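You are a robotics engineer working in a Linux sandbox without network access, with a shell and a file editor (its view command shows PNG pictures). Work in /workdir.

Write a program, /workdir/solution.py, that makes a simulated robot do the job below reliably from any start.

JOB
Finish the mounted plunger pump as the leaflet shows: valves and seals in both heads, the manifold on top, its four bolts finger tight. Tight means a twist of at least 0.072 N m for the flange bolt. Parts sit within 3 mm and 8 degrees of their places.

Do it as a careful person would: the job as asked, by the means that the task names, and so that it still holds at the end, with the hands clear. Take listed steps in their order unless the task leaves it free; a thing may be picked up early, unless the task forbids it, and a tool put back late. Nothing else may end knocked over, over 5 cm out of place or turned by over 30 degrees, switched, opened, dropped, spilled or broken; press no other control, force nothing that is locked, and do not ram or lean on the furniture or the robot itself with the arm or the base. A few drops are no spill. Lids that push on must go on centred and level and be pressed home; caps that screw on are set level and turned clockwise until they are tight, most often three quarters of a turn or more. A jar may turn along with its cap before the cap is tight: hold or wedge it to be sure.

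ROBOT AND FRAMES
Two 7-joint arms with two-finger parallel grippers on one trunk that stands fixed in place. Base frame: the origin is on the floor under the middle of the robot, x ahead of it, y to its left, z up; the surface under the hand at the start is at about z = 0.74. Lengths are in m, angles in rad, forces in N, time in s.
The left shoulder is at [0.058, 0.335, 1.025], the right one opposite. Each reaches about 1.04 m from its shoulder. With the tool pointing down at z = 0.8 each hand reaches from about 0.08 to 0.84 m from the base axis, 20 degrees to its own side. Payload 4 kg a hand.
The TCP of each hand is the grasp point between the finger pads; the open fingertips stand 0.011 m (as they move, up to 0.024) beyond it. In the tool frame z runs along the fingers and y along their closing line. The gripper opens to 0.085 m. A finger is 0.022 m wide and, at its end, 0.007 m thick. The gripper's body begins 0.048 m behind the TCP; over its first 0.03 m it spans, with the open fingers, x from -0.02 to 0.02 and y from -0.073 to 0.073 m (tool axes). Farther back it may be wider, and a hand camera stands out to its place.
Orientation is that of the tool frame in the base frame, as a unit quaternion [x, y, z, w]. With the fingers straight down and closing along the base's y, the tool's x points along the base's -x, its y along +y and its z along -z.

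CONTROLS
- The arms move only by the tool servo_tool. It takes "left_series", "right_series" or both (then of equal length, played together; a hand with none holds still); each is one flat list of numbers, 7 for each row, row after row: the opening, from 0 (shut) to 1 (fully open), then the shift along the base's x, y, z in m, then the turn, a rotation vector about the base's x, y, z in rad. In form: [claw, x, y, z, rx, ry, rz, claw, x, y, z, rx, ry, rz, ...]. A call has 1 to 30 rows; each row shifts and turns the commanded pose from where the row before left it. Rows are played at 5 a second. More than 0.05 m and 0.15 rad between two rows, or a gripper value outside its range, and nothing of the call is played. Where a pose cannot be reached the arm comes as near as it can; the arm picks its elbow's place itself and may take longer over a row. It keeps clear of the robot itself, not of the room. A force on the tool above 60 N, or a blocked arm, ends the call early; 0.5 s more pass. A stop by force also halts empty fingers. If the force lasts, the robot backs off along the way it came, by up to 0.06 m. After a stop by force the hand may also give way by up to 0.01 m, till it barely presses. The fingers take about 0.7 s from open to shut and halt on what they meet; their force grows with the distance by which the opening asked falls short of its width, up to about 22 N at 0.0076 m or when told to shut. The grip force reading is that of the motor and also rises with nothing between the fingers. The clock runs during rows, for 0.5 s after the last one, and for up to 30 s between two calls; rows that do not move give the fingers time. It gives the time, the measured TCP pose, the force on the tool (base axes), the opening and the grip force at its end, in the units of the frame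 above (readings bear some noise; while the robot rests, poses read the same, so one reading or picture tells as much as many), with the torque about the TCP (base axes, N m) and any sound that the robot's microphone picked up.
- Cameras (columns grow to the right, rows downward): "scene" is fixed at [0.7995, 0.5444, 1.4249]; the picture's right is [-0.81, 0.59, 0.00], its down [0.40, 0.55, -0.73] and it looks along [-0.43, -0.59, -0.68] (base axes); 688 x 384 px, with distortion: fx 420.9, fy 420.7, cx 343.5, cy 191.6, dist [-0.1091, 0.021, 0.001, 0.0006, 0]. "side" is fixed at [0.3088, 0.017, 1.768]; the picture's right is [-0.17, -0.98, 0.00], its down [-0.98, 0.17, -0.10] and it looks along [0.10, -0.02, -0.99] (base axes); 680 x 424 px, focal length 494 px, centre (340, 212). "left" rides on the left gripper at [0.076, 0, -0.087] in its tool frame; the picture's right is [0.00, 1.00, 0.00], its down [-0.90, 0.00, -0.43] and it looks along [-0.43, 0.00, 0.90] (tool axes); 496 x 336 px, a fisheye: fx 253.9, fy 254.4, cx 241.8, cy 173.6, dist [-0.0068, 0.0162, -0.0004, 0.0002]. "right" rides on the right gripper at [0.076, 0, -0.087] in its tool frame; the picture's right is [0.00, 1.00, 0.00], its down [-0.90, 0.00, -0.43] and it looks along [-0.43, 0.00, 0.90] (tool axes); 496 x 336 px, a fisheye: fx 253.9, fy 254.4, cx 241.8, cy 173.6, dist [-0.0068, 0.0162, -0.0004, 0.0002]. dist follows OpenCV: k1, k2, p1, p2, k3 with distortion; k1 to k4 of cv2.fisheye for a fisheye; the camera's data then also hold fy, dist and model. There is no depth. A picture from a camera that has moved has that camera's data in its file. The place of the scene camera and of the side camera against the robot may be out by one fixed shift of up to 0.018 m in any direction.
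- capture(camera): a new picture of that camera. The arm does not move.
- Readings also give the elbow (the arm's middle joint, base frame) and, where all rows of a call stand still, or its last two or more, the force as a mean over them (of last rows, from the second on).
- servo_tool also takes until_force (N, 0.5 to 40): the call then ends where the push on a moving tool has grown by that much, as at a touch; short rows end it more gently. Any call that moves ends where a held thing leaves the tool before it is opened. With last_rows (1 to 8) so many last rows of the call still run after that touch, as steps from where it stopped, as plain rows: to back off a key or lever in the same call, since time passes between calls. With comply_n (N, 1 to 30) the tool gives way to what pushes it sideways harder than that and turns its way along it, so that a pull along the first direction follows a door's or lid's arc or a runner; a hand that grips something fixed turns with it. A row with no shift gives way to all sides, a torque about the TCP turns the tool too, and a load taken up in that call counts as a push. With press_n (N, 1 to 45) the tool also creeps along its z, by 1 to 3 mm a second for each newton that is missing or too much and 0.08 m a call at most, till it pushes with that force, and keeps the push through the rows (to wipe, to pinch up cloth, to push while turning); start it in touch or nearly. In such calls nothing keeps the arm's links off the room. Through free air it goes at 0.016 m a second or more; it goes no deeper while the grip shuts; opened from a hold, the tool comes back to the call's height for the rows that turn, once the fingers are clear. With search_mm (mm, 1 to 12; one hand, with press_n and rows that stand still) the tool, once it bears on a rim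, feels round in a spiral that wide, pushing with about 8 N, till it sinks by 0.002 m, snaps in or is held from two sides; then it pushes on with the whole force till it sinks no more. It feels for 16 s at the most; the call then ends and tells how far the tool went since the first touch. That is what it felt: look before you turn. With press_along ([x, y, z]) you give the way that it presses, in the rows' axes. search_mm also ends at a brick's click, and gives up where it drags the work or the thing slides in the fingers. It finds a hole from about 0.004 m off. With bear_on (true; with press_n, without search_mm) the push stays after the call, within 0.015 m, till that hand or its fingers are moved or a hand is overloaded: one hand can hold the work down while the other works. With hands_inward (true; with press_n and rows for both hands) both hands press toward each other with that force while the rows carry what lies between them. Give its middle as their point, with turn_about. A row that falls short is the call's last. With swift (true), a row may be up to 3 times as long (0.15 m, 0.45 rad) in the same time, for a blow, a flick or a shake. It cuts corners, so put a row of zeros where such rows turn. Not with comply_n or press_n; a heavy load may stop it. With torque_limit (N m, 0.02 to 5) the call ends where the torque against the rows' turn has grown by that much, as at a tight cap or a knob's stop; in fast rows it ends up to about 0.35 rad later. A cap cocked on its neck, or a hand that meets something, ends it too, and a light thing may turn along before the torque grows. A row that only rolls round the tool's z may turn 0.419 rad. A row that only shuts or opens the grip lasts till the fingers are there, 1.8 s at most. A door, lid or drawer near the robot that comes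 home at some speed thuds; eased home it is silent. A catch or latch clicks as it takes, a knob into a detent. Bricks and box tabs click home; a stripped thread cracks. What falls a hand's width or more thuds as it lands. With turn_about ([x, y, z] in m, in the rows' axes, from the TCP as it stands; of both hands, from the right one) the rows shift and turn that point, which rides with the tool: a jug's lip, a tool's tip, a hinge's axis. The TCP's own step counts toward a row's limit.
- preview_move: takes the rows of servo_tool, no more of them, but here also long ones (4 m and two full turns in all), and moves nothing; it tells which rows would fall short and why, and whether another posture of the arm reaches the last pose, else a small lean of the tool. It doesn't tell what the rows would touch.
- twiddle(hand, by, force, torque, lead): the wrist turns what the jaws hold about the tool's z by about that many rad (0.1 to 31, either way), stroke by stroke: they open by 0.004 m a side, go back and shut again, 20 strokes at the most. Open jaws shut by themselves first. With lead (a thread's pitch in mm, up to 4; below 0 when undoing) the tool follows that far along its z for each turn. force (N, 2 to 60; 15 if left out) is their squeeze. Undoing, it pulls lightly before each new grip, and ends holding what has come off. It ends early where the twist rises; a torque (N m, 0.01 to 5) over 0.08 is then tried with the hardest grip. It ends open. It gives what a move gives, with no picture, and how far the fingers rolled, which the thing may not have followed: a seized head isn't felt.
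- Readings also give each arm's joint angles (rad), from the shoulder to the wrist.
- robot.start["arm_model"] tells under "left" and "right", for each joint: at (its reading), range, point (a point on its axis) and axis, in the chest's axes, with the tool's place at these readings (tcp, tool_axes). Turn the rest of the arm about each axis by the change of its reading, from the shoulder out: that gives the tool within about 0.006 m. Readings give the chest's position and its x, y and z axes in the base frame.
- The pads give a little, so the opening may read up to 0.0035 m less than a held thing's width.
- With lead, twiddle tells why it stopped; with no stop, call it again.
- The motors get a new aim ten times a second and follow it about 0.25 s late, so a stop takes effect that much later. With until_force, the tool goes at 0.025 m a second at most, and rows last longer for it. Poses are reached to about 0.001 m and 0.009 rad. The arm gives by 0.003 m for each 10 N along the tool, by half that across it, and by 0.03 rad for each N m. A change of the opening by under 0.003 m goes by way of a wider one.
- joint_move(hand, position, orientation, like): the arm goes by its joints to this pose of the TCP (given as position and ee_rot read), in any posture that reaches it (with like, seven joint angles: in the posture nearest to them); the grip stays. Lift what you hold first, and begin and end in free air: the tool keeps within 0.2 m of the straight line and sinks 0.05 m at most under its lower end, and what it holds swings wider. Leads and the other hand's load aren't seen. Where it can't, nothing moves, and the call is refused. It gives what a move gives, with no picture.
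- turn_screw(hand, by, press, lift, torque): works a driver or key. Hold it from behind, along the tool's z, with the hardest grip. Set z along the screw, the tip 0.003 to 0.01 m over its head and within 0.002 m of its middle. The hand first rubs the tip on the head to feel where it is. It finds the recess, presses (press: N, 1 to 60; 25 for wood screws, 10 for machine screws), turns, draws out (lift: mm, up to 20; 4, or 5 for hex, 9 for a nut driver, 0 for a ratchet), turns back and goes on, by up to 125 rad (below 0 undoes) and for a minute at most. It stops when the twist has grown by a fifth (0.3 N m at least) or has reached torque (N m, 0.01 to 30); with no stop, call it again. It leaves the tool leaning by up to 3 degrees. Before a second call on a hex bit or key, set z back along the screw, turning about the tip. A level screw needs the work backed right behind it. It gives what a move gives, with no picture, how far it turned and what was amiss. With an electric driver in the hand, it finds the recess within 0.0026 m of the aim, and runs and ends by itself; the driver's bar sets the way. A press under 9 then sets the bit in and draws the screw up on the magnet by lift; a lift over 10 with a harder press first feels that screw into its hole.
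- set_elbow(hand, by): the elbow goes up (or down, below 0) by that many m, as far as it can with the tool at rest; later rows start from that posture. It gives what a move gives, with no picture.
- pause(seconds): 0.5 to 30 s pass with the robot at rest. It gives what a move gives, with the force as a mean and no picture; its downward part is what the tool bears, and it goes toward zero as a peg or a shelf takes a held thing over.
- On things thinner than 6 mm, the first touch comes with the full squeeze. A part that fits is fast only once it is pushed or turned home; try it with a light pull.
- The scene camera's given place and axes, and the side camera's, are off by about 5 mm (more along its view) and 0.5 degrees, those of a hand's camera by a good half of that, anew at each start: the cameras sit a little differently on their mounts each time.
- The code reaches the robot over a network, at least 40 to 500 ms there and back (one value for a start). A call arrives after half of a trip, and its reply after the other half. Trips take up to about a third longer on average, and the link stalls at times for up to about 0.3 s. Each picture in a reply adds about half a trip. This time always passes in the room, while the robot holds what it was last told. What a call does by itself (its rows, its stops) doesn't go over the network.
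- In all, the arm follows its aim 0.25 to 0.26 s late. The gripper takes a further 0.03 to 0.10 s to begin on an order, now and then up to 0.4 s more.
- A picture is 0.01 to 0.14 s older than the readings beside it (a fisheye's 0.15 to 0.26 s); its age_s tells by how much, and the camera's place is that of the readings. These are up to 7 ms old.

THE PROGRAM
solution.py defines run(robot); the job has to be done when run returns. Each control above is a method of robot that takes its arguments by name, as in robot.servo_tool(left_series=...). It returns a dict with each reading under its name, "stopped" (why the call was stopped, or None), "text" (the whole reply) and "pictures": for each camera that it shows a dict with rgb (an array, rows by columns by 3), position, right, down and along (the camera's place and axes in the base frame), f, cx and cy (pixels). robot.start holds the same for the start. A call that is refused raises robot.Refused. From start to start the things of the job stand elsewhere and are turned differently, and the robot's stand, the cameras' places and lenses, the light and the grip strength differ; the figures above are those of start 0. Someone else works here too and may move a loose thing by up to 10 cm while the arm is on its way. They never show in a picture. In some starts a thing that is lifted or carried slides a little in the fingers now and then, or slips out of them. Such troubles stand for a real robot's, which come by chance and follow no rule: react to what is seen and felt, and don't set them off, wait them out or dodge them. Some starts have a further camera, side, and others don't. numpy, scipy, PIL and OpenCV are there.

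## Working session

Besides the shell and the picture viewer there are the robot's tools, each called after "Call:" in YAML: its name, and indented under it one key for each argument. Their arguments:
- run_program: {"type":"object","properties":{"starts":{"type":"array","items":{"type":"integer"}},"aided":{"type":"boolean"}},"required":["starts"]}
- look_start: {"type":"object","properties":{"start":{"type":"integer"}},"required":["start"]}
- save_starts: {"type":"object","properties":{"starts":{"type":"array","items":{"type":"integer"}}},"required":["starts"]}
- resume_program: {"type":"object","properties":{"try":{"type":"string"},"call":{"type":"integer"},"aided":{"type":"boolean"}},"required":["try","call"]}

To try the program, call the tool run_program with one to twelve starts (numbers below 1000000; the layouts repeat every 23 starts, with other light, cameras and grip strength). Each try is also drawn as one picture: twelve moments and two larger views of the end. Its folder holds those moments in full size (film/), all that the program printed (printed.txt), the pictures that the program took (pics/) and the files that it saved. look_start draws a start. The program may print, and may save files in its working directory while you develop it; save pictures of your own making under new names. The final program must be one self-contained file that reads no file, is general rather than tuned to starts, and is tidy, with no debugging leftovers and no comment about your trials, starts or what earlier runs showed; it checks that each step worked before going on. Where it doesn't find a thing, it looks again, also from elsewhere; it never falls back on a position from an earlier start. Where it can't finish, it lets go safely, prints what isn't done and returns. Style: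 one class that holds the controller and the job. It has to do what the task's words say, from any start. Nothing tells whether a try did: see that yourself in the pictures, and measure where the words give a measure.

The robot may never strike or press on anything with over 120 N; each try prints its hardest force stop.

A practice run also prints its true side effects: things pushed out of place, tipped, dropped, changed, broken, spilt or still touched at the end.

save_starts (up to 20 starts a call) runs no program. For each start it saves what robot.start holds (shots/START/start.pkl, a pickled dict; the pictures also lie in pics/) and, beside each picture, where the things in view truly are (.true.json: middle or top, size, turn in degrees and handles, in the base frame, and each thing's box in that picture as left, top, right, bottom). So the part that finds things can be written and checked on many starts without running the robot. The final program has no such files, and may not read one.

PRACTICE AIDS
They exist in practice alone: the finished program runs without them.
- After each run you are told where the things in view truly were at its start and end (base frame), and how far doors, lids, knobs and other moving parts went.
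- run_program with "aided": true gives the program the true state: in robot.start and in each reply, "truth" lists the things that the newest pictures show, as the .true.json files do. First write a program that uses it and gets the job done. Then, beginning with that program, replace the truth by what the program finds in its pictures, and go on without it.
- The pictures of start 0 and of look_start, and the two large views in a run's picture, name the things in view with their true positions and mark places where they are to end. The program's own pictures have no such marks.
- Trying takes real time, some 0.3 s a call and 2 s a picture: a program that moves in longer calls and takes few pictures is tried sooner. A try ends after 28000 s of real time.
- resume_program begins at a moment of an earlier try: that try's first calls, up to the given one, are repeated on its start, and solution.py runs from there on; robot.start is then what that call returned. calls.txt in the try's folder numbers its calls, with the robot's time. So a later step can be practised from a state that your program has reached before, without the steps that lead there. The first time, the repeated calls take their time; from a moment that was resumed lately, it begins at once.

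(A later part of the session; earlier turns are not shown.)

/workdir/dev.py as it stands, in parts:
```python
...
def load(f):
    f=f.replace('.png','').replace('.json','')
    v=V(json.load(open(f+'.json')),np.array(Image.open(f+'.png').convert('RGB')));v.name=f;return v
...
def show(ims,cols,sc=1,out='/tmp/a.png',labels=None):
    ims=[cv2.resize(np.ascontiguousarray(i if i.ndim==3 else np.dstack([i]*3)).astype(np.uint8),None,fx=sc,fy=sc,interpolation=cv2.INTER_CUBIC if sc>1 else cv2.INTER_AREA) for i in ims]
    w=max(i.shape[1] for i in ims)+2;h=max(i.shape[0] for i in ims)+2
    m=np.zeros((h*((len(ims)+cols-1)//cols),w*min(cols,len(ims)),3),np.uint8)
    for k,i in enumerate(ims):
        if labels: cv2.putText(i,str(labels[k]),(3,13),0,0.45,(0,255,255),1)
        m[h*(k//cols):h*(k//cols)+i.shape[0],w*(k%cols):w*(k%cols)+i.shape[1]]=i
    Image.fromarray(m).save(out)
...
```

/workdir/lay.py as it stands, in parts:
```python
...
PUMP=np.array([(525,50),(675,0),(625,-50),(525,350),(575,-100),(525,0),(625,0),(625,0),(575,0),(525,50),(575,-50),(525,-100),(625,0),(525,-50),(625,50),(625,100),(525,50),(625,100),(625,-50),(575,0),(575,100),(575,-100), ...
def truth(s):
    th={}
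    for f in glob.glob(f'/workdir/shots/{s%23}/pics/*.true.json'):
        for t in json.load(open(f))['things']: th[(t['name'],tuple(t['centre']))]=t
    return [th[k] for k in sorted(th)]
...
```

```bash
cd /workdir && cat > hook.py <<'E'


# ---- development harness (not part of the final program)
import pickle as _pk, time as _tm, traceback as _tb, builtins as _bi
_OUT=[]
def print(*a):
    _OUT.append(f'[{_Spy.now:7.1f}] '+' '.join(str(x) for x in a)); open('out.txt','w').write('\n'.join(_OUT)+'\n')
class _Spy:
    now=0
    def __init__(s,r):
        s._r=r;s.start={k:v for k,v in r.start.items() if k!='truth'};s.Refused=r.Refused;s.truth0=r.start.get('truth');s.truth=s.truth0
        s.log=[dict(n=0,name='start',args={},reply=s._slim(r.start))]
    def _slim(s,r):
        d={k:v for k,v in r.items() if k!='pictures'}
        d['pictures']={c:{k:v for k,v in p.items() if k!='rgb'} for c,p in (r.get('pictures') or {}).items()}
        d['text']='\n'.join(l for l in r.get('text','').split('\n') if not l.startswith(('left_','right_','chest','time_s','truth')))
        return d
    def __getattr__(s,name):
        f=getattr(s._r,name)
        def g(**k):
            import inspect
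            who='<'.join(x.function for x in inspect.stack(0)[1:7] if x.function not in('_call','call','run','<lambda>','<listcomp>'))
            try: r=f(**k)
            except Exception as e:
                s.log.append(dict(n=len(s.log),name=name,args=k,reply=None,who=who,err=str(e)));raise
            s.log.append(dict(n=len(s.log),name=name,args=k,reply=s._slim(r),who=who));_Spy.now=r.get('time_s',_Spy.now)
            s.truth=r.get('truth',s.truth)
            if len(s.log)%40==0: s.save()
            return {k:v for k,v in r.items() if k!='truth'}
        return g
    def save(s): _pk.dump(s.log,open('log.pkl','wb'))
_run=run
def run(robot):
    spy=_Spy(robot)
    try: _run(spy)
    except Exception: print(_tb.format_exc())
    finally:
        spy.save();_bi.print(_OUT[-1][-300:] if _OUT else '')
E
cat > t.py <<'E'
import numpy as np
from scipy.spatial.transform import Rotation
HANDS=('left','right')
SIDE={'left':1,'right':-1}
def tool_axes(pose):
    yaw,tilt=pose[...,3],pose[...,4]
    cy,sy,ct,st=np.cos(yaw),np.sin(yaw),np.cos(tilt),np.sin(tilt)
    x=np.stack([-ct*cy,-ct*sy,-st],-1);y=np.stack([-sy,cy,0*cy],-1);z=np.stack([st*cy,st*sy,-ct],-1)
    return np.stack([x,y,z],-1)
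class J:
    def __init__(s,robot):
        s.robot=robot;s.state=dict(robot.start);s.claw={h:1.0 for h in HANDS}
    def call(s,name,**k):
        r=getattr(s.robot,name)(**k);s.state.update(r);return r
    def pose(s,h):
        p=np.array(s.state[h+'_position']);R=Rotation.from_quat(s.state[h+'_ee_rot']).as_matrix()
        yaw=np.arctan2(-R[0,1],R[1,1]);mid=np.arctan2(p[1]-.33*SIDE[h],p[0]-.06)+2.8*SIDE[h]
        yaw=mid+(yaw-mid+np.pi)%(2*np.pi)-np.pi
        return np.r_[p,yaw,np.arctan2(-R[2,0],-R[2,2])]
    def rows(s,h,stops,step=.04):
        here=s.pose(h);path=[]
        for goal in np.atleast_2d(stops):
            d=goal-here;n=int(max(np.linalg.norm(d[:3])/step,np.linalg.norm(d[3:])/.125))+1
            path+=[here+d*k/n for k in range(1,n+1)];here=goal
        path=np.array(path)
        P=np.vstack([s.state[h+'_position'],path[:,:3]])
        R=Rotation.concatenate([Rotation.from_quat(s.state[h+'_ee_rot']),Rotation.from_matrix(tool_axes(path))])
        return np.c_[np.full(len(path),s.claw[h]),np.diff(P,axis=0),(R[1:]*R[:-1].inv()).as_rotvec()]
    def move(s,goals,hold=1):
        rows={h:s.rows(h,np.array(g,float)) for h,g in goals.items()};n=max(map(len,rows.values()))+hold
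        rows={h:np.vstack([r,np.tile([s.claw[h],0,0,0,0,0,0],(n-len(r),1))]) for h,r in rows.items()}
        for k in range(0,n,30):
            r=s.call('servo_tool',**{h+'_series':v[k:k+30].ravel().tolist() for h,v in rows.items()})
            if r['stopped']: print('stopped',r['stopped'])
        for h,g in goals.items():
            e=s.pose(h)-np.atleast_2d(g)[-1]
            if np.linalg.norm(e[:3])>.003 or abs(e[3:]).max()>.02: print('short',h,g,e.round(3),r['text'][-200:])
def run(robot):
    j=J(robot);j.claw={h:.4 for h in HANDS}
    for x,k in((.5,0),(.36,0),(.36,1),(.5,1),(.64,1),(.64,0)):
        j.move({'left':[x,(.33,.11)[k],1.05,(.15,0)[k],0],'right':[x,(-.11,-.33)[k],1.05,(0,-.15)[k],0]})
        for h in HANDS: j.call('capture',camera=h)
    for g in([.5,.3,.9,1,0],[.85,.3,1.1,1,0],[.5,.3,1.,-1,0],[.5,.3,1.,5.6,0],[.5,.3,1.,6.1,0]):
        r=j.robot.preview_move(left_series=(j.rows('left',np.array(g,float))*1).ravel().tolist()) if g[3]<2 else j.robot.preview_move(left_series=[.4,-.14,-.03,-.05,0,0,0,.4,0,0,0,0,0,(g[3]-.15)/2,.4,0,0,0,0,0,(g[3]-.15)/2])
        print(g,{k:v for k,v in r.items() if k!='pictures' and not k.startswith(('left','right','chest'))})
    print('done')
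E
cat t.py hook.py > solution.py
```

```text
(no output)
```

Call:
run_program:
  starts: [100,101,102,103,104,105,106,107,108,109,110,111]
  aided: true

```text
start 100: the program ran to its end; ended at 13 s after 23 calls; force stops 0; side effects: none; picture: runs/009_start100/film.png
truly, at the start (base frame, m): blue suction valve middle [0.609, 0.42, 0.75], turned 60.0 degrees; white delivery valve middle [0.506, 0.215, 0.753], turned 166.0 degrees; black port seal middle [0.541, 0.263, 0.753], turned -87.0 degrees; blue suction valve middle [0.632, 0.196, 0.75], turned 59.0 degrees; white delivery valve middle [0.434, 0.133, 0.75], turned 55.0 degrees; black port seal middle [0.539, 0.309, 0.753], turned -87.0 degrees; delivery manifold middle [0.349, -0.048, 0.764], turned 87.0 degrees; flange bolt middle [0.581, -0.244, 0.761], turned -68.0 degrees; flange bolt middle [0.546, -0.154, 0.761], turned 13.0 degrees; flange bolt middle [0.627, -0.087, 0.761], turned 120.0 degrees; flange bolt middle [0.701, -0.311, 0.761], turned 4.0 degrees; red valve dish middle [0.5, 0.284, 0.746], turned -87.0 degrees; drilled bolt block middle [0.505, -0.3, 0.754], turned -90.0 degrees; pump leaflet middle [0.796, 0.095, 0.873], turned -89.0 degrees
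truly, at the end (base frame, m): blue suction valve middle [0.609, 0.42, 0.75], turned 60.0 degrees; white delivery valve middle [0.506, 0.215, 0.753], turned 166.0 degrees; black port seal middle [0.541, 0.263, 0.753], turned -87.0 degrees; blue suction valve middle [0.632, 0.196, 0.75], turned 59.0 degrees; white delivery valve middle [0.434, 0.133, 0.75], turned 55.0 degrees; black port seal middle [0.539, 0.309, 0.753], turned -87.0 degrees; delivery manifold middle [0.349, -0.048, 0.764], turned 87.0 degrees; flange bolt middle [0.581, -0.244, 0.761], turned -68.0 degrees; flange bolt middle [0.546, -0.154, 0.761], turned 13.0 degrees; flange bolt middle [0.627, -0.087, 0.761], turned 120.0 degrees; flange bolt middle [0.701, -0.311, 0.761], turned 4.0 degrees; red valve dish middle [0.5, 0.284, 0.746], turned -87.0 degrees; pump leaflet middle [0.796, 0.095, 0.873], turned -89.0 degrees; drilled bolt block middle [0.505, -0.3, 0.754], turned -90.0 degrees
[   12.0] done

start 101: the program ran to its end; ended at 13 s after 23 calls; force stops 0; side effects: none; picture: runs/009_start101/film.png
truly, at the start (base frame, m): blue suction valve middle [0.563, 0.335, 0.75], turned 141.0 degrees; white delivery valve middle [0.336, 0.325, 0.75], turned -168.0 degrees; black port seal middle [0.485, 0.317, 0.753], turned -90.0 degrees; blue suction valve middle [0.37, 0.085, 0.75], turned -31.0 degrees; white delivery valve middle [0.396, 0.492, 0.75], turned -109.0 degrees; black port seal middle [0.485, 0.363, 0.753], turned -90.0 degrees; delivery manifold middle [0.288, 0.11, 0.764], turned -91.0 degrees; flange bolt middle [0.408, -0.045, 0.761], turned 49.0 degrees; flange bolt middle [0.552, -0.233, 0.761], turned 37.0 degrees; flange bolt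 middle [0.356, -0.174, 0.761], turned -62.0 degrees; flange bolt middle [0.527, -0.315, 0.761], turned 110.0 degrees; drilled bolt block middle [0.455, -0.25, 0.754], turned -90.0 degrees; red valve dish middle [0.445, 0.34, 0.746], turned -90.0 degrees; pump leaflet middle [0.763, 0.128, 0.873], turned -106.0 degrees
truly, at the end (base frame, m): blue suction valve middle [0.563, 0.335, 0.75], turned 141.0 degrees; white delivery valve middle [0.336, 0.325, 0.75], turned -168.0 degrees; black port seal middle [0.485, 0.317, 0.753], turned -90.0 degrees; blue suction valve middle [0.37, 0.085, 0.75], turned -31.0 degrees; white delivery valve middle [0.396, 0.492, 0.75], turned -109.0 degrees; black port seal middle [0.485, 0.363, 0.753], turned -90.0 degrees; delivery manifold middle [0.288, 0.11, 0.764], turned -91.0 degrees; flange bolt middle [0.408, -0.045, 0.761], turned 49.0 degrees; flange bolt middle [0.552, -0.233, 0.761], turned 37.0 degrees; flange bolt middle [0.356, -0.174, 0.761], turned -62.0 degrees; flange bolt middle [0.527, -0.315, 0.761], turned 110.0 degrees; pump leaflet middle [0.763, 0.128, 0.873], turned -106.0 degrees; red valve dish middle [0.445, 0.34, 0.746], turned -90.0 degrees; drilled bolt block middle [0.455, -0.25, 0.754], turned -90.0 degrees
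[   11.8] done

start 102: the program ran to its end; ended at 15 s after 23 calls; force stops 0; side effects: none; picture: runs/009_start102/film.png
truly, at the start (base frame, m): blue suction valve middle [0.319, 0.158, 0.75], turned -133.0 degrees; white delivery valve middle [0.325, 0.011, 0.75], turned -147.0 degrees; black port seal middle [0.55, 0.229, 0.753], turned -68.0 degrees; blue suction valve middle [0.506, 0.201, 0.754], turned -32.0 degrees; white delivery valve middle [0.673, 0.111, 0.75], turned -60.0 degrees; black port seal middle [0.533, 0.272, 0.753], turned -68.0 degrees; delivery manifold middle [0.423, -0.092, 0.764], turned -99.0 degrees; flange bolt middle [0.39, -0.341, 0.761], turned -118.0 degrees; flange bolt middle [0.322, -0.236, 0.761], turned -110.0 degrees; flange bolt middle [0.566, -0.264, 0.761], turned 19.0 degrees; flange bolt middle [0.43, -0.322, 0.761], turned -164.0 degrees; drilled bolt block middle [0.505, -0.35, 0.754], turned -90.0 degrees; red valve dish middle [0.505, 0.236, 0.746], turned -68.0 degrees; pump leaflet middle [0.812, -0.178, 0.873], turned -99.0 degrees
truly, at the end (base frame, m): blue suction valve middle [0.319, 0.158, 0.75], turned -133.0 degrees; white delivery valve middle [0.325, 0.011, 0.75], turned -147.0 degrees; black port seal middle [0.55, 0.229, 0.753], turned -68.0 degrees; blue suction valve middle [0.506, 0.201, 0.754], turned -32.0 degrees; white delivery valve middle [0.673, 0.111, 0.75], turned -60.0 degrees; black port seal middle [0.533, 0.272, 0.753], turned -68.0 degrees; delivery manifold middle [0.423, -0.092, 0.764], turned -99.0 degrees; flange bolt middle [0.39, -0.341, 0.761], turned -118.0 degrees; flange bolt middle [0.322, -0.236, 0.761], turned -110.0 degrees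; flange bolt middle [0.566, -0.264, 0.761], turned 19.0 degrees; flange bolt middle [0.43, -0.322, 0.761], turned -164.0 degrees; pump leaflet middle [0.812, -0.178, 0.873], turned -99.0 degrees; red valve dish middle [0.505, 0.236, 0.746], turned -68.0 degrees; drilled bolt block middle [0.505, -0.35, 0.754], turned -90.0 degrees
[   14.0] done

start 103: the program ran to its end; ended at 19 s after 23 calls; force stops 0; side effects: none; picture: runs/009_start103/film.png
truly, at the start (base frame, m): blue suction valve middle [0.301, 0.28, 0.75], turned 38.0 degrees; white delivery valve middle [0.405, 0.249, 0.753], turned 46.0 degrees; black port seal middle [0.485, 0.167, 0.753], turned -90.0 degrees; blue suction valve middle [0.281, 0.055, 0.75], turned 92.0 degrees; white delivery valve middle [0.63, 0.285, 0.75], turned -9.0 degrees; black port seal middle [0.485, 0.213, 0.753], turned -90.0 degrees; delivery manifold middle [0.355, -0.104, 0.764], turned -92.0 degrees; flange bolt middle [0.352, -0.417, 0.761], turned 109.0 degrees; flange bolt middle [0.414, -0.305, 0.761], turned 160.0 degrees; flange bolt middle [0.576, -0.224, 0.761], turned 93.0 degrees; flange bolt middle [0.463, -0.312, 0.761], turned 105.0 degrees; red valve dish middle [0.445, 0.19, 0.746], turned -90.0 degrees; drilled bolt block middle [0.455, -0.4, 0.754], turned -90.0 degrees; pump leaflet middle [0.753, -0.076, 0.873], turned -81.0 degrees
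truly, at the end (base frame, m): blue suction valve middle [0.301, 0.28, 0.75], turned 38.0 degrees; white delivery valve middle [0.405, 0.249, 0.753], turned 46.0 degrees; black port seal middle [0.485, 0.167, 0.753], turned -90.0 degrees; blue suction valve middle [0.281, 0.055, 0.75], turned 92.0 degrees; white delivery valve middle [0.63, 0.285, 0.75], turned -9.0 degrees; black port seal middle [0.485, 0.213, 0.753], turned -90.0 degrees; delivery manifold middle [0.355, -0.104, 0.764], turned -92.0 degrees; flange bolt middle [0.352, -0.417, 0.761], turned 109.0 degrees; flange bolt middle [0.414, -0.305, 0.761], turned 160.0 degrees; flange bolt middle [0.576, -0.224, 0.761], turned 93.0 degrees; flange bolt middle [0.463, -0.312, 0.761], turned 105.0 degrees; pump leaflet middle [0.753, -0.076, 0.873], turned -81.0 degrees; red valve dish middle [0.445, 0.19, 0.746], turned -90.0 degrees
[   17.3] done

start 104: the program ran to its end; ended at 17 s after 23 calls; force stops 0; side effects: none; picture: runs/009_start104/film.png
truly, at the start (base frame, m): blue suction valve middle [0.562, 0.127, 0.75], turned 1.0 degrees; white delivery valve middle [0.375, 0.249, 0.75], turned -103.0 degrees; black port seal middle [0.64, 0.304, 0.753], turned -79.0 degrees; blue suction valve middle [0.609, 0.284, 0.754], turned -171.0 degrees; white delivery valve middle [0.555, 0.19, 0.75], turned 111.0 degrees; black port seal middle [0.631, 0.349, 0.753], turned -79.0 degrees; delivery manifold middle [0.391, 0.033, 0.764], turned 95.0 degrees; flange bolt middle [0.689, -0.167, 0.761], turned -158.0 degrees; flange bolt middle [0.532, -0.193, 0.761], turned 80.0 degrees; flange bolt middle [0.372, -0.201, 0.761], turned 67.0 degrees; flange bolt middle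 [0.601, -0.176, 0.761], turned 74.0 degrees; drilled bolt block middle [0.555, -0.3, 0.754], turned -90.0 degrees; red valve dish middle [0.596, 0.319, 0.746], turned -79.0 degrees
truly, at the end (base frame, m): blue suction valve middle [0.562, 0.127, 0.75], turned 1.0 degrees; white delivery valve middle [0.375, 0.249, 0.75], turned -103.0 degrees; black port seal middle [0.64, 0.304, 0.753], turned -79.0 degrees; blue suction valve middle [0.609, 0.284, 0.754], turned -171.0 degrees; white delivery valve middle [0.555, 0.19, 0.75], turned 111.0 degrees; black port seal middle [0.631, 0.349, 0.753], turned -79.0 degrees; delivery manifold middle [0.391, 0.033, 0.764], turned 95.0 degrees; flange bolt middle [0.689, -0.167, 0.761], turned -158.0 degrees; flange bolt middle [0.532, -0.193, 0.761], turned 80.0 degrees; flange bolt middle [0.372, -0.201, 0.761], turned 67.0 degrees; flange bolt middle [0.601, -0.176, 0.761], turned 74.0 degrees; red valve dish middle [0.596, 0.319, 0.746], turned -79.0 degrees; drilled bolt block middle [0.555, -0.3, 0.754], turned -90.0 degrees; pump leaflet middle [0.844, 0.114, 0.873], turned -87.0 degrees
[   14.8] done

start 105: the program ran to its end; ended at 14 s after 23 calls; force stops 0; side effects: none; picture: runs/009_start105/film.png
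truly, at the start (base frame, m): blue suction valve middle [0.412, 0.119, 0.75], turned 78.0 degrees; white delivery valve middle [0.519, 0.14, 0.75], turned -177.0 degrees; black port seal middle [0.478, 0.243, 0.753], turned -88.0 degrees; blue suction valve middle [0.46, 0.12, 0.75], turned -100.0 degrees; white delivery valve middle [0.646, 0.2, 0.75], turned 123.0 degrees; black port seal middle [0.476, 0.289, 0.753], turned -88.0 degrees; delivery manifold middle [0.318, -0.037, 0.764], turned 85.0 degrees; flange bolt middle [0.553, -0.305, 0.761], turned 3.0 degrees; flange bolt middle [0.349, -0.269, 0.761], turned -106.0 degrees; flange bolt middle [0.426, -0.161, 0.761], turned -85.0 degrees; flange bolt middle [0.589, -0.405, 0.761], turned -14.0 degrees; drilled bolt block middle [0.455, -0.35, 0.754], turned -90.0 degrees; red valve dish middle [0.438, 0.265, 0.746], turned -88.0 degrees; pump leaflet middle [0.738, -0.102, 0.873], turned -73.0 degrees
truly, at the end (base frame, m): blue suction valve middle [0.412, 0.119, 0.75], turned 78.0 degrees; white delivery valve middle [0.519, 0.14, 0.75], turned -177.0 degrees; black port seal middle [0.478, 0.243, 0.753], turned -88.0 degrees; blue suction valve middle [0.46, 0.12, 0.75], turned -100.0 degrees; white delivery valve middle [0.646, 0.2, 0.75], turned 123.0 degrees; black port seal middle [0.476, 0.289, 0.753], turned -88.0 degrees; delivery manifold middle [0.318, -0.037, 0.764], turned 85.0 degrees; flange bolt middle [0.553, -0.305, 0.761], turned 3.0 degrees; flange bolt middle [0.349, -0.269, 0.761], turned -106.0 degrees; flange bolt middle [0.426, -0.161, 0.761], turned -85.0 degrees; flange bolt middle [0.589, -0.405, 0.761], turned -14.0 degrees; pump leaflet middle [0.738, -0.102,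 0.873], turned -73.0 degrees; red valve dish middle [0.438, 0.265, 0.746], turned -88.0 degrees; drilled bolt block middle [0.455, -0.35, 0.754], turned -90.0 degrees
[   13.1] done

start 106: the program ran to its end; ended at 14 s after 23 calls; force stops 0; side effects: none; picture: runs/009_start106/film.png
truly, at the start (base frame, m): blue suction valve middle [0.404, 0.152, 0.75], turned -95.0 degrees; white delivery valve middle [0.757, 0.314, 0.75], turned -154.0 degrees; black port seal middle [0.513, 0.341, 0.753], turned -104.0 degrees; blue suction valve middle [0.716, 0.21, 0.75], turned 106.0 degrees; white delivery valve middle [0.612, 0.252, 0.75], turned -33.0 degrees; black port seal middle [0.524, 0.386, 0.753], turned -104.0 degrees; delivery manifold middle [0.568, -0.085, 0.764], turned -171.0 degrees; flange bolt middle [0.476, -0.216, 0.761], turned -45.0 degrees; flange bolt middle [0.75, -0.207, 0.761], turned 17.0 degrees; flange bolt middle [0.456, -0.325, 0.761], turned -129.0 degrees; flange bolt middle [0.462, -0.277, 0.761], turned 4.0 degrees; drilled bolt block middle [0.555, -0.25, 0.754], turned -90.0 degrees; red valve dish middle [0.48, 0.373, 0.746], turned -104.0 degrees
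truly, at the end (base frame, m): blue suction valve middle [0.404, 0.152, 0.75], turned -95.0 degrees; white delivery valve middle [0.757, 0.314, 0.75], turned -154.0 degrees; black port seal middle [0.513, 0.341, 0.753], turned -104.0 degrees; blue suction valve middle [0.716, 0.21, 0.75], turned 106.0 degrees; white delivery valve middle [0.612, 0.252, 0.75], turned -33.0 degrees; black port seal middle [0.524, 0.386, 0.753], turned -104.0 degrees; delivery manifold middle [0.568, -0.085, 0.764], turned -171.0 degrees; flange bolt middle [0.476, -0.216, 0.761], turned -45.0 degrees; flange bolt middle [0.75, -0.207, 0.761], turned 17.0 degrees; flange bolt middle [0.456, -0.325, 0.761], turned -129.0 degrees; flange bolt middle [0.462, -0.277, 0.761], turned 4.0 degrees; drilled bolt block middle [0.555, -0.25, 0.754], turned -90.0 degrees; red valve dish middle [0.48, 0.373, 0.746], turned -104.0 degrees; pump leaflet middle [0.886, 0.069, 0.873], turned -95.0 degrees
[   13.7] done

start 107: the program ran to its end; ended at 22 s after 24 calls; force stops 0; side effects: none; picture: runs/009_start107/film.png
truly, at the start (base frame, m): blue suction valve middle [0.724, 0.351, 0.75], turned 65.0 degrees; white delivery valve middle [0.585, 0.25, 0.75], turned 94.0 degrees; black port seal middle [0.532, 0.343, 0.753], turned -94.0 degrees; blue suction valve middle [0.548, 0.496, 0.75], turned -76.0 degrees; white delivery valve middle [0.633, 0.304, 0.75], turned 76.0 degrees; black port seal middle [0.536, 0.389, 0.753], turned -94.0 degrees; delivery manifold middle [0.422, 0.081, 0.764], turned 96.0 degrees; flange bolt middle [0.661, -0.123, 0.761], turned 67.0 degrees; flange bolt middle [0.601, -0.086, 0.761], turned -52.0 degrees; flange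 bolt middle [0.57, -0.052, 0.761], turned -6.0 degrees; flange bolt middle [0.484, -0.161, 0.761], turned -6.0 degrees; red valve dish middle [0.494, 0.369, 0.746], turned -94.0 degrees
truly, at the end (base frame, m): blue suction valve middle [0.724, 0.351, 0.75], turned 65.0 degrees; white delivery valve middle [0.585, 0.25, 0.75], turned 94.0 degrees; black port seal middle [0.532, 0.343, 0.753], turned -94.0 degrees; blue suction valve middle [0.548, 0.496, 0.75], turned -76.0 degrees; white delivery valve middle [0.633, 0.304, 0.75], turned 76.0 degrees; black port seal middle [0.536, 0.389, 0.753], turned -94.0 degrees; delivery manifold middle [0.422, 0.081, 0.764], turned 96.0 degrees; flange bolt middle [0.661, -0.123, 0.761], turned 67.0 degrees; flange bolt middle [0.601, -0.086, 0.761], turned -52.0 degrees; flange bolt middle [0.57, -0.052, 0.761], turned -6.0 degrees; flange bolt middle [0.484, -0.161, 0.761], turned -6.0 degrees; drilled bolt block middle [0.555, -0.2, 0.754], turned -90.0 degrees; red valve dish middle [0.494, 0.369, 0.746], turned -94.0 degrees; pump leaflet middle [0.863, 0.043, 0.873], turned -97.0 degrees
[   21.5] done

start 108: the program ran to its end; ended at 15 s after 23 calls; force stops 0; side effects: none; picture: runs/009_start108/film.png
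truly, at the start (base frame, m): blue suction valve middle [0.424, 0.309, 0.754], turned -78.0 degrees; white delivery valve middle [0.293, 0.391, 0.75], turned -49.0 degrees; black port seal middle [0.508, 0.328, 0.753], turned -95.0 degrees; blue suction valve middle [0.41, 0.156, 0.75], turned 124.0 degrees; white delivery valve middle [0.275, 0.323, 0.75], turned 80.0 degrees; black port seal middle [0.512, 0.374, 0.753], turned -95.0 degrees; delivery manifold middle [0.313, 0.054, 0.764], turned -84.0 degrees; flange bolt middle [0.585, -0.324, 0.761], turned -177.0 degrees; flange bolt middle [0.618, -0.064, 0.761], turned -36.0 degrees; flange bolt middle [0.477, -0.099, 0.761], turned -130.0 degrees; flange bolt middle [0.412, -0.049, 0.761], turned -118.0 degrees; red valve dish middle [0.471, 0.354, 0.746], turned -95.0 degrees; drilled bolt block middle [0.455, -0.25, 0.754], turned -90.0 degrees; pump leaflet middle [0.775, 0.061, 0.873], turned -82.0 degrees
truly, at the end (base frame, m): blue suction valve middle [0.424, 0.309, 0.754], turned -78.0 degrees; white delivery valve middle [0.293, 0.391, 0.75], turned -49.0 degrees; black port seal middle [0.508, 0.328, 0.753], turned -95.0 degrees; blue suction valve middle [0.41, 0.156, 0.75], turned 124.0 degrees; white delivery valve middle [0.275, 0.323, 0.75], turned 80.0 degrees; black port seal middle [0.512, 0.374, 0.753], turned -95.0 degrees; delivery manifold middle [0.313, 0.054, 0.764], turned -84.0 degrees; flange bolt middle [0.585, -0.324, 0.761], turned -177.0 degrees; flange bolt middle [0.618, -0.064, 0.761], turned -36.0 degrees; flange bolt middle [0.477, -0.099, 0.761], turned -130.0 degrees; flange bolt middle [0.412, -0.049, 0.761], turned -118.0 degrees; pump leaflet middle [0.775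, 0.061, 0.873], turned -82.0 degrees; red valve dish middle [0.471, 0.354, 0.746], turned -95.0 degrees; drilled bolt block middle [0.455, -0.25, 0.754], turned -90.0 degrees
[   13.3] done

start 109: the program ran to its end; ended at 19 s after 23 calls; force stops 0; side effects: none; picture: runs/009_start109/film.png
truly, at the start (base frame, m): blue suction valve middle [0.686, 0.252, 0.75], turned -103.0 degrees; white delivery valve middle [0.385, 0.399, 0.75], turned -83.0 degrees; black port seal middle [0.602, 0.364, 0.753], turned -81.0 degrees; blue suction valve middle [0.472, 0.503, 0.75], turned 1.0 degrees; white delivery valve middle [0.523, 0.438, 0.753], turned -123.0 degrees; black port seal middle [0.595, 0.41, 0.753], turned -81.0 degrees; delivery manifold middle [0.468, 0.095, 0.764], turned 119.0 degrees; flange bolt middle [0.463, -0.105, 0.761], turned 84.0 degrees; flange bolt middle [0.571, -0.115, 0.761], turned -95.0 degrees; flange bolt middle [0.679, 0.013, 0.761], turned -156.0 degrees; flange bolt middle [0.578, -0.318, 0.761], turned 60.0 degrees; drilled bolt block middle [0.555, -0.2, 0.754], turned -90.0 degrees; red valve dish middle [0.559, 0.381, 0.746], turned -81.0 degrees
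truly, at the end (base frame, m): blue suction valve middle [0.686, 0.252, 0.75], turned -103.0 degrees; white delivery valve middle [0.385, 0.399, 0.75], turned -83.0 degrees; black port seal middle [0.602, 0.364, 0.753], turned -81.0 degrees; blue suction valve middle [0.472, 0.503, 0.75], turned 1.0 degrees; white delivery valve middle [0.523, 0.438, 0.753], turned -123.0 degrees; black port seal middle [0.595, 0.41, 0.753], turned -81.0 degrees; delivery manifold middle [0.468, 0.095, 0.764], turned 119.0 degrees; flange bolt middle [0.463, -0.105, 0.761], turned 84.0 degrees; flange bolt middle [0.571, -0.115, 0.761], turned -95.0 degrees; flange bolt middle [0.679, 0.013, 0.761], turned -156.0 degrees; flange bolt middle [0.578, -0.318, 0.761], turned 60.0 degrees; drilled bolt block middle [0.555, -0.2, 0.754], turned -90.0 degrees; red valve dish middle [0.559, 0.381, 0.746], turned -81.0 degrees; pump leaflet middle [0.836, 0.105, 0.873], turned -82.0 degrees
[   16.2] done

start 110: the program ran to its end; ended at 12 s after 23 calls; force stops 0; side effects: none; picture: runs/009_start110/film.png
truly, at the start (base frame, m): blue suction valve middle [0.366, 0.229, 0.75], turned -160.0 degrees; white delivery valve middle [0.494, 0.116, 0.75], turned -32.0 degrees; black port seal middle [0.517, 0.222, 0.753], turned -110.0 degrees; blue suction valve middle [0.626, 0.191, 0.75], turned -71.0 degrees; white delivery valve middle [0.758, 0.299, 0.75], turned 157.0 degrees; black port seal middle [0.533, 0.265, 0.753], turned -110.0 degrees; delivery manifold middle [0.408, -0.117, 0.764], turned -87.0 degrees; flange bolt middle [0.656, -0.25, 0.761], turned 31.0 degrees; flange bolt middle [0.529, -0.175, 0.761], turned 77.0 degrees; flange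 bolt middle [0.488, -0.477, 0.761], turned -123.0 degrees; flange bolt middle [0.619, -0.225, 0.761], turned 151.0 degrees; red valve dish middle [0.488, 0.257, 0.746], turned -110.0 degrees; drilled bolt block middle [0.555, -0.35, 0.754], turned -90.0 degrees
truly, at the end (base frame, m): blue suction valve middle [0.366, 0.229, 0.75], turned -160.0 degrees; white delivery valve middle [0.494, 0.116, 0.75], turned -32.0 degrees; black port seal middle [0.517, 0.222, 0.753], turned -110.0 degrees; blue suction valve middle [0.626, 0.191, 0.75], turned -71.0 degrees; white delivery valve middle [0.758, 0.299, 0.75], turned 157.0 degrees; black port seal middle [0.533, 0.265, 0.753], turned -110.0 degrees; delivery manifold middle [0.408, -0.117, 0.764], turned -87.0 degrees; flange bolt middle [0.656, -0.25, 0.761], turned 31.0 degrees; flange bolt middle [0.529, -0.175, 0.761], turned 77.0 degrees; flange bolt middle [0.488, -0.477, 0.761], turned -123.0 degrees; flange bolt middle [0.619, -0.225, 0.761], turned 151.0 degrees; pump leaflet middle [0.857, -0.021, 0.873], turned -78.0 degrees; red valve dish middle [0.488, 0.257, 0.746], turned -110.0 degrees; drilled bolt block middle [0.555, -0.35, 0.754], turned -90.0 degrees
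[   11.7] done

start 111: the program ran to its end; ended at 13 s after 23 calls; force stops 0; side effects: none; picture: runs/009_start111/film.png
truly, at the start (base frame, m): blue suction valve middle [0.312, 0.271, 0.75], turned -122.0 degrees; white delivery valve middle [0.571, 0.438, 0.75], turned -59.0 degrees; black port seal middle [0.506, 0.237, 0.753], turned -96.0 degrees; blue suction valve middle [0.646, 0.224, 0.75], turned -158.0 degrees; white delivery valve middle [0.343, 0.344, 0.75], turned -50.0 degrees; black port seal middle [0.511, 0.283, 0.753], turned -96.0 degrees; delivery manifold middle [0.403, -0.243, 0.764], turned -89.0 degrees; flange bolt middle [0.532, -0.427, 0.761], turned 66.0 degrees; flange bolt middle [0.578, -0.172, 0.761], turned 130.0 degrees; flange bolt middle [0.63, -0.21, 0.761], turned 72.0 degrees; flange bolt middle [0.624, -0.154, 0.761], turned -49.0 degrees; red valve dish middle [0.469, 0.264, 0.746], turned -96.0 degrees; drilled bolt block middle [0.505, -0.3, 0.754], turned -90.0 degrees; pump leaflet middle [0.781, -0.096, 0.873], turned -91.0 degrees
truly, at the end (base frame, m): blue suction valve middle [0.312, 0.271, 0.75], turned -122.0 degrees; white delivery valve middle [0.571, 0.438, 0.75], turned -59.0 degrees; black port seal middle [0.506, 0.237, 0.753], turned -96.0 degrees; blue suction valve middle [0.646, 0.224, 0.75], turned -158.0 degrees; white delivery valve middle [0.343, 0.344, 0.75], turned -50.0 degrees; black port seal middle [0.511, 0.283, 0.753], turned -96.0 degrees; delivery manifold middle [0.403, -0.243, 0.764], turned -89.0 degrees; flange bolt middle [0.532, -0.427, 0.761], turned 66.0 degrees; flange bolt middle [0.578, -0.172, 0.761], turned 130.0 degrees;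 flange bolt middle [0.63, -0.21, 0.761], turned 72.0 degrees; flange bolt middle [0.624, -0.154, 0.761], turned -49.0 degrees; pump leaflet middle [0.781, -0.096, 0.873], turned -91.0 degrees; red valve dish middle [0.469, 0.264, 0.746], turned -96.0 degrees; drilled bolt block middle [0.505, -0.3, 0.754], turned -90.0 degrees
[   12.1] done
```

```bash
cd /workdir && cat runs/009_start100/out.txt | cut -c1-900; grep -l "short\|stopped [a-z]" runs/009*/out.txt | wc -l; grep -h "] short\|] stopped" runs/009*/out.txt | cut -c1-300|head; ls runs/009_start100/pics; cat runs/009_start100/pics/002_left.json
```

```text
[   12.0] [0.5, 0.3, 0.9, 1, 0] {'stopped': None, 'text': 'every row is in reach', 'every row is in reach': ''}
[   12.0] [0.85, 0.3, 1.1, 1, 0] {'stopped': None, 'text': 'left hand would fall short: row 3, 4, 5, 6, 7 (row 3: joint 4, 6 at its end (1 is at the shoulder); short by 0.025 m and 0.087 rad; no clear posture reaches the last pose from here)'}
[   12.0] [0.5, 0.3, 1.0, -1, 0] {'stopped': None, 'text': 'every row is in reach', 'every row is in reach': ''}
[   12.0] [0.5, 0.3, 1.0, 5.6, 0] {'stopped': None, 'text': 'every row is in reach', 'every row is in reach': ''}
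[   12.0] [0.5, 0.3, 1.0, 6.1, 0] {'stopped': None, 'text': 'every row is in reach', 'every row is in reach': ''}
[   12.0] done
12
[    5.6] short left [0.36, 0.11, 1.05, 0, 0] [ 0.001  0.001 -0.004 -0.    -0.002]  tool's z of: [1.745, -5.585]
[    7.0] short right [0.36, -0.33, 1.05, -0.15, 0] [ 0.003  0.001 -0.001  0.008  0.004] 's z of: [1.745, -5.585]
[    9.1] short left [0.5, 0.11, 1.05, 0, 0] [ 0.003 -0.002  0.002 -0.    -0.006]  tool's z of: [1.222, -6.283]
[    4.0] short right [0.36, -0.11, 1.05, 0, 0] [-0.002  0.003  0.     0.    -0.004] t the tool's z of: [0.0, -5.934]
[    9.1] short right [0.5, -0.33, 1.05, -0.15, 0] [ 0.003 -0.001  0.     0.002 -0.004] the tool's z of: [1.222, -6.283]
[   11.4] short left [0.64, 0.11, 1.05, 0, 0] [-0.001 -0.003  0.    -0.002 -0.   ]  tool's z of: [0.349, -5.934]
[    2.0] short left [0.5, 0.33, 1.05, 0.15, 0] [ 0.003 -0.     0.001  0.    -0.004] s z of: [1.047, -6.109]
[    3.8] short left [0.36, 0.33, 1.05, 0.15, 0] [-0.003  0.001 -0.002  0.     0.004] he tool's z of: [1.396, -5.934]
[    6.6] short left [0.36, 0.11, 1.05, 0, 0] [-0.     0.003  0.003 -0.002  0.002]  tool's z of: [1.745, -5.585]
[    9.3] short right [0.5, -0.33, 1.05, -0.15, 0] [ 0.003  0.001 -0.001 -0.    -0.   ] the tool's z of: [1.222, -6.283]
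000_left.json
000_left.png
000_right.json
000_right.png
000_scene.json
000_scene.png
000_side.json
000_side.png
002_left.json
002_left.png
003_right.json
003_right.png
005_left.json
005_left.png
006_right.json
006_right.png
009_left.json
009_left.png
010_right.json
010_right.png
012_left.json
012_left.png
013_right.json
013_right.png
015_left.json
015_left.png
016_right.json
016_right.png
019_left.json
019_left.png
020_right.json
020_right.png
{"position": [0.4247, 0.3174, 1.1366], "right": [-0.1501, 0.9887, -0.0009], "down": [0.8927, 0.1359, 0.4297], "along": [0.4249, 0.0636, -0.9029], "f": 253.9, "cx": 241.8, "cy": 173.6, "fy": 254.4, "dist": [-0.0068, 0.0162, -0.0004, 0.0002], "model": "fisheye", "age_s": 0.247}
```

```bash
cd /workdir && cat >> dev.py <<'E'
def spylog(run):
    d=glob.glob(f'/workdir/runs/{run}')[0];L=pickle.load(open(d+'/log.pkl','rb'))
    files=sorted((f for f in glob.glob(d+'/pics/*.png') if not os.path.basename(f).startswith('000')),key=lambda f:int(os.path.basename(f).split('_')[0]))
    caps=[e for e in L if e['name']=='capture' and e['reply']]
    for e,f in zip(caps,files):
        e['file']=f;assert e['args']['camera'] in f
    return L
def pic(e):
    p=dict(e['reply']['pictures'][e['args']['camera']]);p['rgb']=np.array(Image.open(e['file']).convert('RGB'));return p
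def caps(run): return [e for e in spylog(run) if 'file' in e]
E
python3 -c "
from dev import *
C=caps('009_start104');show([pic(e)['rgb'] for e in C],3,1,labels=[e['n'] for e in C])"
```

```text
(no output)
```

View /tmp/a.png

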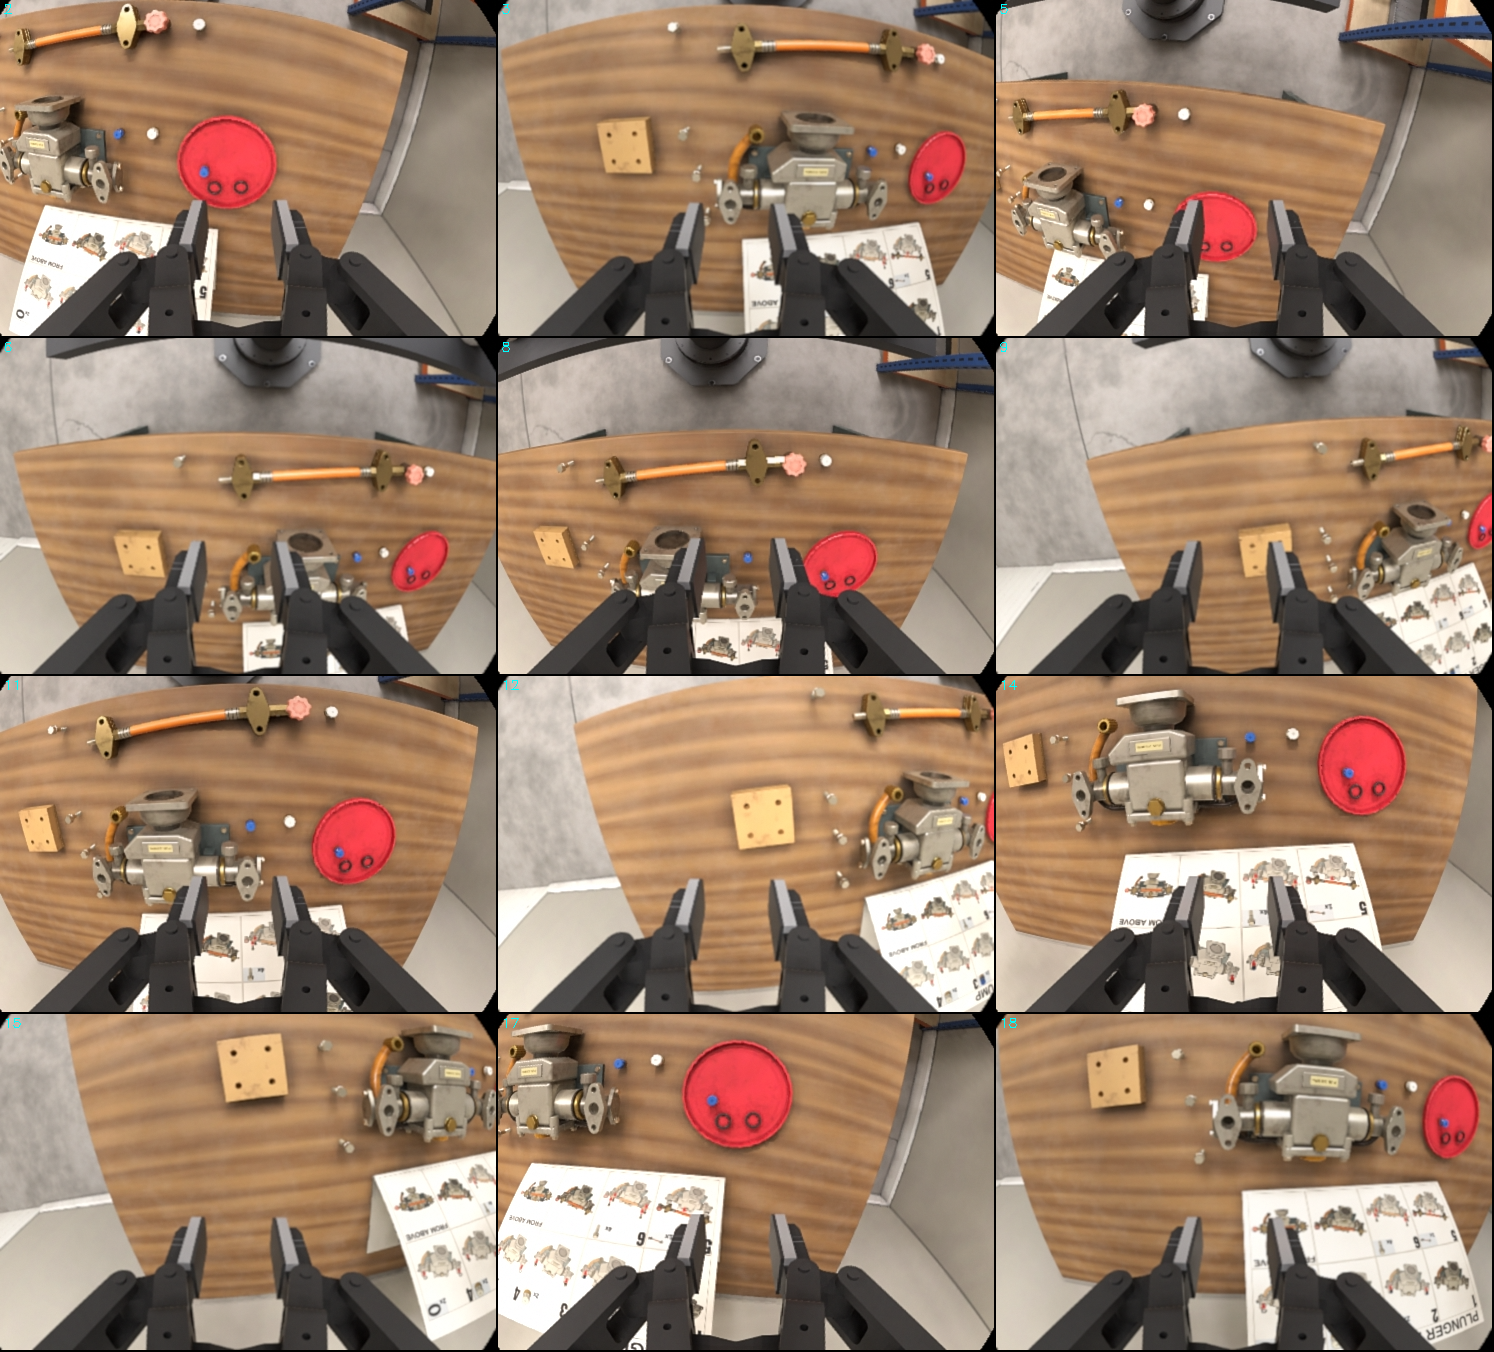

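```bash
cd /workdir && python3 -c "
from dev import *
L=spylog('009_start104');print(L[1]['reply']['text']);print([k for k in L[1]['reply']])
L=spylog('009_start100')
for e in L[:8]:
    if e['reply'] and 'right_position' in e['reply']: print(e['name'],e['reply']['time_s'],e['reply']['left_position'],e['reply']['right_position'],{c:p['position'] for c,p in e['reply']['pictures'].items()} if e['n'] else '')
"
```

```text
left joints allow a turn about the tool's z of: [0.175, -6.283]
right joints allow a turn about the tool's z of: [6.283, -1.222]
['stopped', 'text', 'time_s', 'left_position', 'left_ee_rot', 'left_wrist_force', 'left_wrist_torque', 'left_grip_width', 'left_grasp_force', 'left_joint angles', 'left_elbow', 'right_position', 'right_ee_rot', 'right_wrist_force', 'right_wrist_torque', 'right_grip_width', 'right_grasp_force', 'right_joint angles', 'right_elbow', "left joints allow a turn about the tool's z of", "right joints allow a turn about the tool's z of", 'chest position', 'chest axes', 'truth', 'pictures']
start 0.0 [0.5169, 0.2897, 1.02] [0.5112, -0.1845, 1.0207] 
servo_tool 1.4 [0.5, 0.3292, 1.0503] [0.5002, -0.1111, 1.0506] {}
servo_tool 3.2 [0.3602, 0.3305, 1.0497] [0.3591, -0.1101, 1.0495] {}
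servo_tool 5.6 [0.3605, 0.1095, 1.0501] [0.3596, -0.3292, 1.0499] {}
```

```bash
cd /workdir && cat > vis.py <<'E'
from types import SimpleNamespace as Record

import cv2
import numpy as np
from scipy.ndimage import map_coordinates
from scipy.optimize import least_squares
from scipy.spatial.transform import Rotation

TABLE = 0.740
FLANGE = TABLE + 0.081
HEAD_OFFSET = 0.121
HOLE_OFFSET = 0.0271


def turned(points, yaw):
    """Points (or directions) turned about the vertical; only x and y change."""
    points = np.array(points, float)
    c, s = np.cos(yaw), np.sin(yaw)
    points[..., :2] = points[..., :2] @ np.array([[c, s], [-s, c]])
    return points


def make_view(picture, hand):
    u, _, vt = np.linalg.svd(np.array([picture[k] for k in ("right", "down", "along")]).T)
    rgb = picture["rgb"].astype(np.float32)
    rows, cols = np.indices(rgb.shape[:2])
    clear = (rows < 190) | (np.abs(cols - picture["cx"]) > 110 + 1.3 * (rows - 190))
    clear &= np.hypot(rows - picture["cy"], cols - picture["cx"]) < 270
    return Record(
        hand=hand, rgb=rgb, soft=cv2.GaussianBlur(16 * np.sqrt(rgb + 4), (0, 0), 0.7),
        clear=clear.astype(np.float32), eye=np.array(picture["position"], float), axes=u @ vt,
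        focal=np.array([picture["f"], picture["fy"]]),
        centre=np.array([picture["cx"], picture["cy"]]), dist=np.array(picture["dist"], float))


def remounted(view, mount):
    """The view with its camera shifted and turned, in its own axes, by the six numbers of mount."""
    moved = Record(**vars(view))
    moved.eye = view.eye + view.axes @ mount[:3]
    moved.axes = view.axes @ Rotation.from_rotvec(mount[3:]).as_matrix()
    return moved


def project(view, points):
    local = (points - view.eye) @ view.axes
    radius = np.hypot(local[..., 0], local[..., 1]) + 1e-12
    angle = np.arctan2(radius, local[..., 2])
    bent = angle * np.polyval([*view.dist[::-1], 1.0], angle * angle)
    return local[..., :2] * (bent / radius)[..., None] * view.focal + view.centre


def grid(centre, half, step):
    """Points of a level plane through centre: rows run along x, columns along y."""
    half = np.broadcast_to(half, 2)
    x, y = (centre[i] + step * np.arange(-round(half[i] / step), round(half[i] / step) + 1) for i in (0, 1))
    return np.stack(np.broadcast_arrays(x[:, None], y[None], centre[2]), -1)


def sample(image, pixels):
    return cv2.remap(image, pixels.astype(np.float32), None, cv2.INTER_CUBIC)


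def edge_field(view, plane):
    """Edge directions on a plane as complex numbers of doubled angle, and how well the view sees each point."""
    pixels = project(view, plane)
    image = sample(view.soft, pixels)
    offset = view.eye - plane
    distance = np.linalg.norm(offset, axis=-1)
    scale = view.focal[0] / distance * (plane[1, 0, 0] - plane[0, 0, 0])
    dx = cv2.Sobel(image, cv2.CV_32F, 0, 1, scale=1 / 8)
    dy = cv2.Sobel(image, cv2.CV_32F, 1, 0, scale=1 / 8)
    field = ((dx + 1j * dy) ** 2).sum(-1) / ((dx * dx + dy * dy).sum(-1) + (7 * scale) ** 2)
    weight = (sample(view.clear, pixels) > 0.9) * (offset[..., 2] / distance) ** 4 / distance
    return field.astype(np.complex64), weight.astype(np.float32)


def match(field, outline, step):
    """How well the edges around each point of the field follow the outline: 1 at best, 0 by chance."""
    reach = int(np.abs(outline[:, :2]).max() / step) + 2
    kernel = np.zeros((2 * reach + 1, 2 * reach + 1), np.complex64)
    index = np.rint(outline[:, :2] / step).astype(int) + reach
    np.add.at(kernel, (index[:, 0], index[:, 1]), (outline[:, 2] + 1j * outline[:, 3]) ** 2 / len(outline))
    return sum(cv2.filter2D(np.ascontiguousarray(part(field)), -1, np.ascontiguousarray(part(kernel)),
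                            borderType=cv2.BORDER_CONSTANT) for part in (np.real, np.imag))


def arc(radius, count, centre=(0, 0), start=0.0, end=2 * np.pi):
    """Outline of an arc. An outline has a row x, y, normal x, normal y for each point."""
    angle = start + (np.arange(count) + 0.5) / count * (end - start)
    normal = np.c_[np.cos(angle), np.sin(angle)]
    return np.c_[np.array(centre) + radius * normal, normal]


def oval_flange(waist, end, hole):
    """Outline of a two-bolt flange whose holes lie along x."""
    slant = np.arccos((waist - end) / HOLE_OFFSET)
    normal = np.array([np.cos(slant), np.sin(slant)])
    side = np.linspace(waist * normal, end * normal + (HOLE_OFFSET, 0), 14)
    quarter = np.vstack([arc(hole, 10, (HOLE_OFFSET, 0), 0, np.pi), arc(end, 7, (HOLE_OFFSET, 0), 0, slant),
                         arc(waist, 3, (0, 0), slant, np.pi / 2), np.c_[side, np.tile(normal, (14, 1))]])
    return np.vstack([quarter * (a, b, a, b) for a in (1, -1) for b in (1, -1)])


def both_ends(outline):
    return np.vstack([outline + (0, side * HEAD_OFFSET, 0, 0) for side in (1, -1)])


HEAD_OUTLINE = np.vstack([oval_flange(0.0174, 0.0092, 0.00435), arc(0.0088, 40)])
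MANIFOLD_OUTLINE = oval_flange(0.0165, 0.0085, 0.0044)


def find_flange_pair(views, outline, centre, half):
    """Best pose (x, y, z, yaw) of two flanges a head's distance apart on the plane through centre, and its score."""
    step = 0.001
    plane = grid(centre, half, step)
    fields, weights = zip(*(edge_field(view, plane) for view in views))
    field = sum(f * w for f, w in zip(fields, weights)) / (sum(weights) + 1.0)
    best = (-1.0, None)
    for coarse in np.radians(np.arange(-90, 90, 5)):
        single = match(field, np.c_[turned(outline[:, :2], coarse), turned(outline[:, 2:], coarse)], step)
        single = cv2.dilate(single, np.ones((3, 3)))
        for yaw in coarse + np.radians(np.arange(-3, 3.1, 1)):
            dx, dy = turned([0, HEAD_OFFSET / step], yaw)
            ends = [cv2.warpAffine(single, np.float32([[1, 0, s * dy], [0, 1, s * dx]]), single.shape[::-1])
                    for s in (1, -1)]
            _, score, _, (col, row) = cv2.minMaxLoc(ends[0] + ends[1] + np.minimum(*ends))
            if score / 3 > best[0]:
                best = (score / 3, np.r_[plane[row, col], yaw])
    return best[1], best[0]
E
cat > t1.py <<'E'
import dev,vis,time,numpy as np,glob
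from lay import PUMP,truth
for d in sorted(glob.glob('runs/009*')):
    s=int(d.split('start')[1]);C=dev.caps(d[5:]);vs=[vis.make_view(dev.pic(e),e['args']['camera']) for e in C]
    t=time.time();q,sc=vis.find_flange_pair(vs,vis.HEAD_OUTLINE,[.55,0,.821],(.25,.6))
    m,sm=vis.find_flange_pair(vs,vis.MANIFOLD_OUTLINE,[.5,0,.7655],(.33,.65))
    T=[t for t in truth(s) if 'manif' in t['name']][0];a=np.radians(T['yaw']);mid=np.array(T['centre'][:2])-.0155*np.array([np.cos(a),np.sin(a)])
    print(s%23,((q[:2]-PUMP[s%23])*1000).round(),np.degrees(q[3]).round(),round(sc,2),'|',((m[:2]-mid)*1000).round(),(np.degrees(m[3])-T['yaw']).round()%180-90,round(sm,2),round(time.time()-t,1))
E
python3 t1.py
```

```text
8 [-2.  0.] 0.0 0.62 | [-1. -2.] 0.0 0.46 32.1
9 [-2.  0.] 0.0 0.73 | [-2.  1.] 1.0 0.54 30.0
10 [1. 0.] 0.0 0.52 | [1. 3.] -1.0 0.35 30.5
11 [ 0. -3.] 0.0 0.52 | [1. 1.] 0.0 0.33 30.1
12 [-1. -1.] 0.0 0.51 | [ 1. -3.] 0.0 0.34 30.6
13 [-3.  0.] -1.0 0.62 | [-5. -4.] -1.0 0.5 25.4
14 [-4. -3.] 0.0 0.26 | [-2. -6.] 0.0 0.33 27.8
15 [-2. -2.] 0.0 0.54 | [-2. -4.] 0.0 0.35 31.3
16 [2. 1.] -1.0 0.49 | [2. 3.] -1.0 0.32 29.7
17 [ 2. -1.] 0.0 0.47 | [ 3. -3.] 1.0 0.34 29.5
18 [-2. -1.] 0.0 0.59 | [-1.  1.] 1.0 0.4 29.3
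19 [-2.  1.] 0.0 0.49 | [-1.  2.] 0.0 0.31 27.3
```

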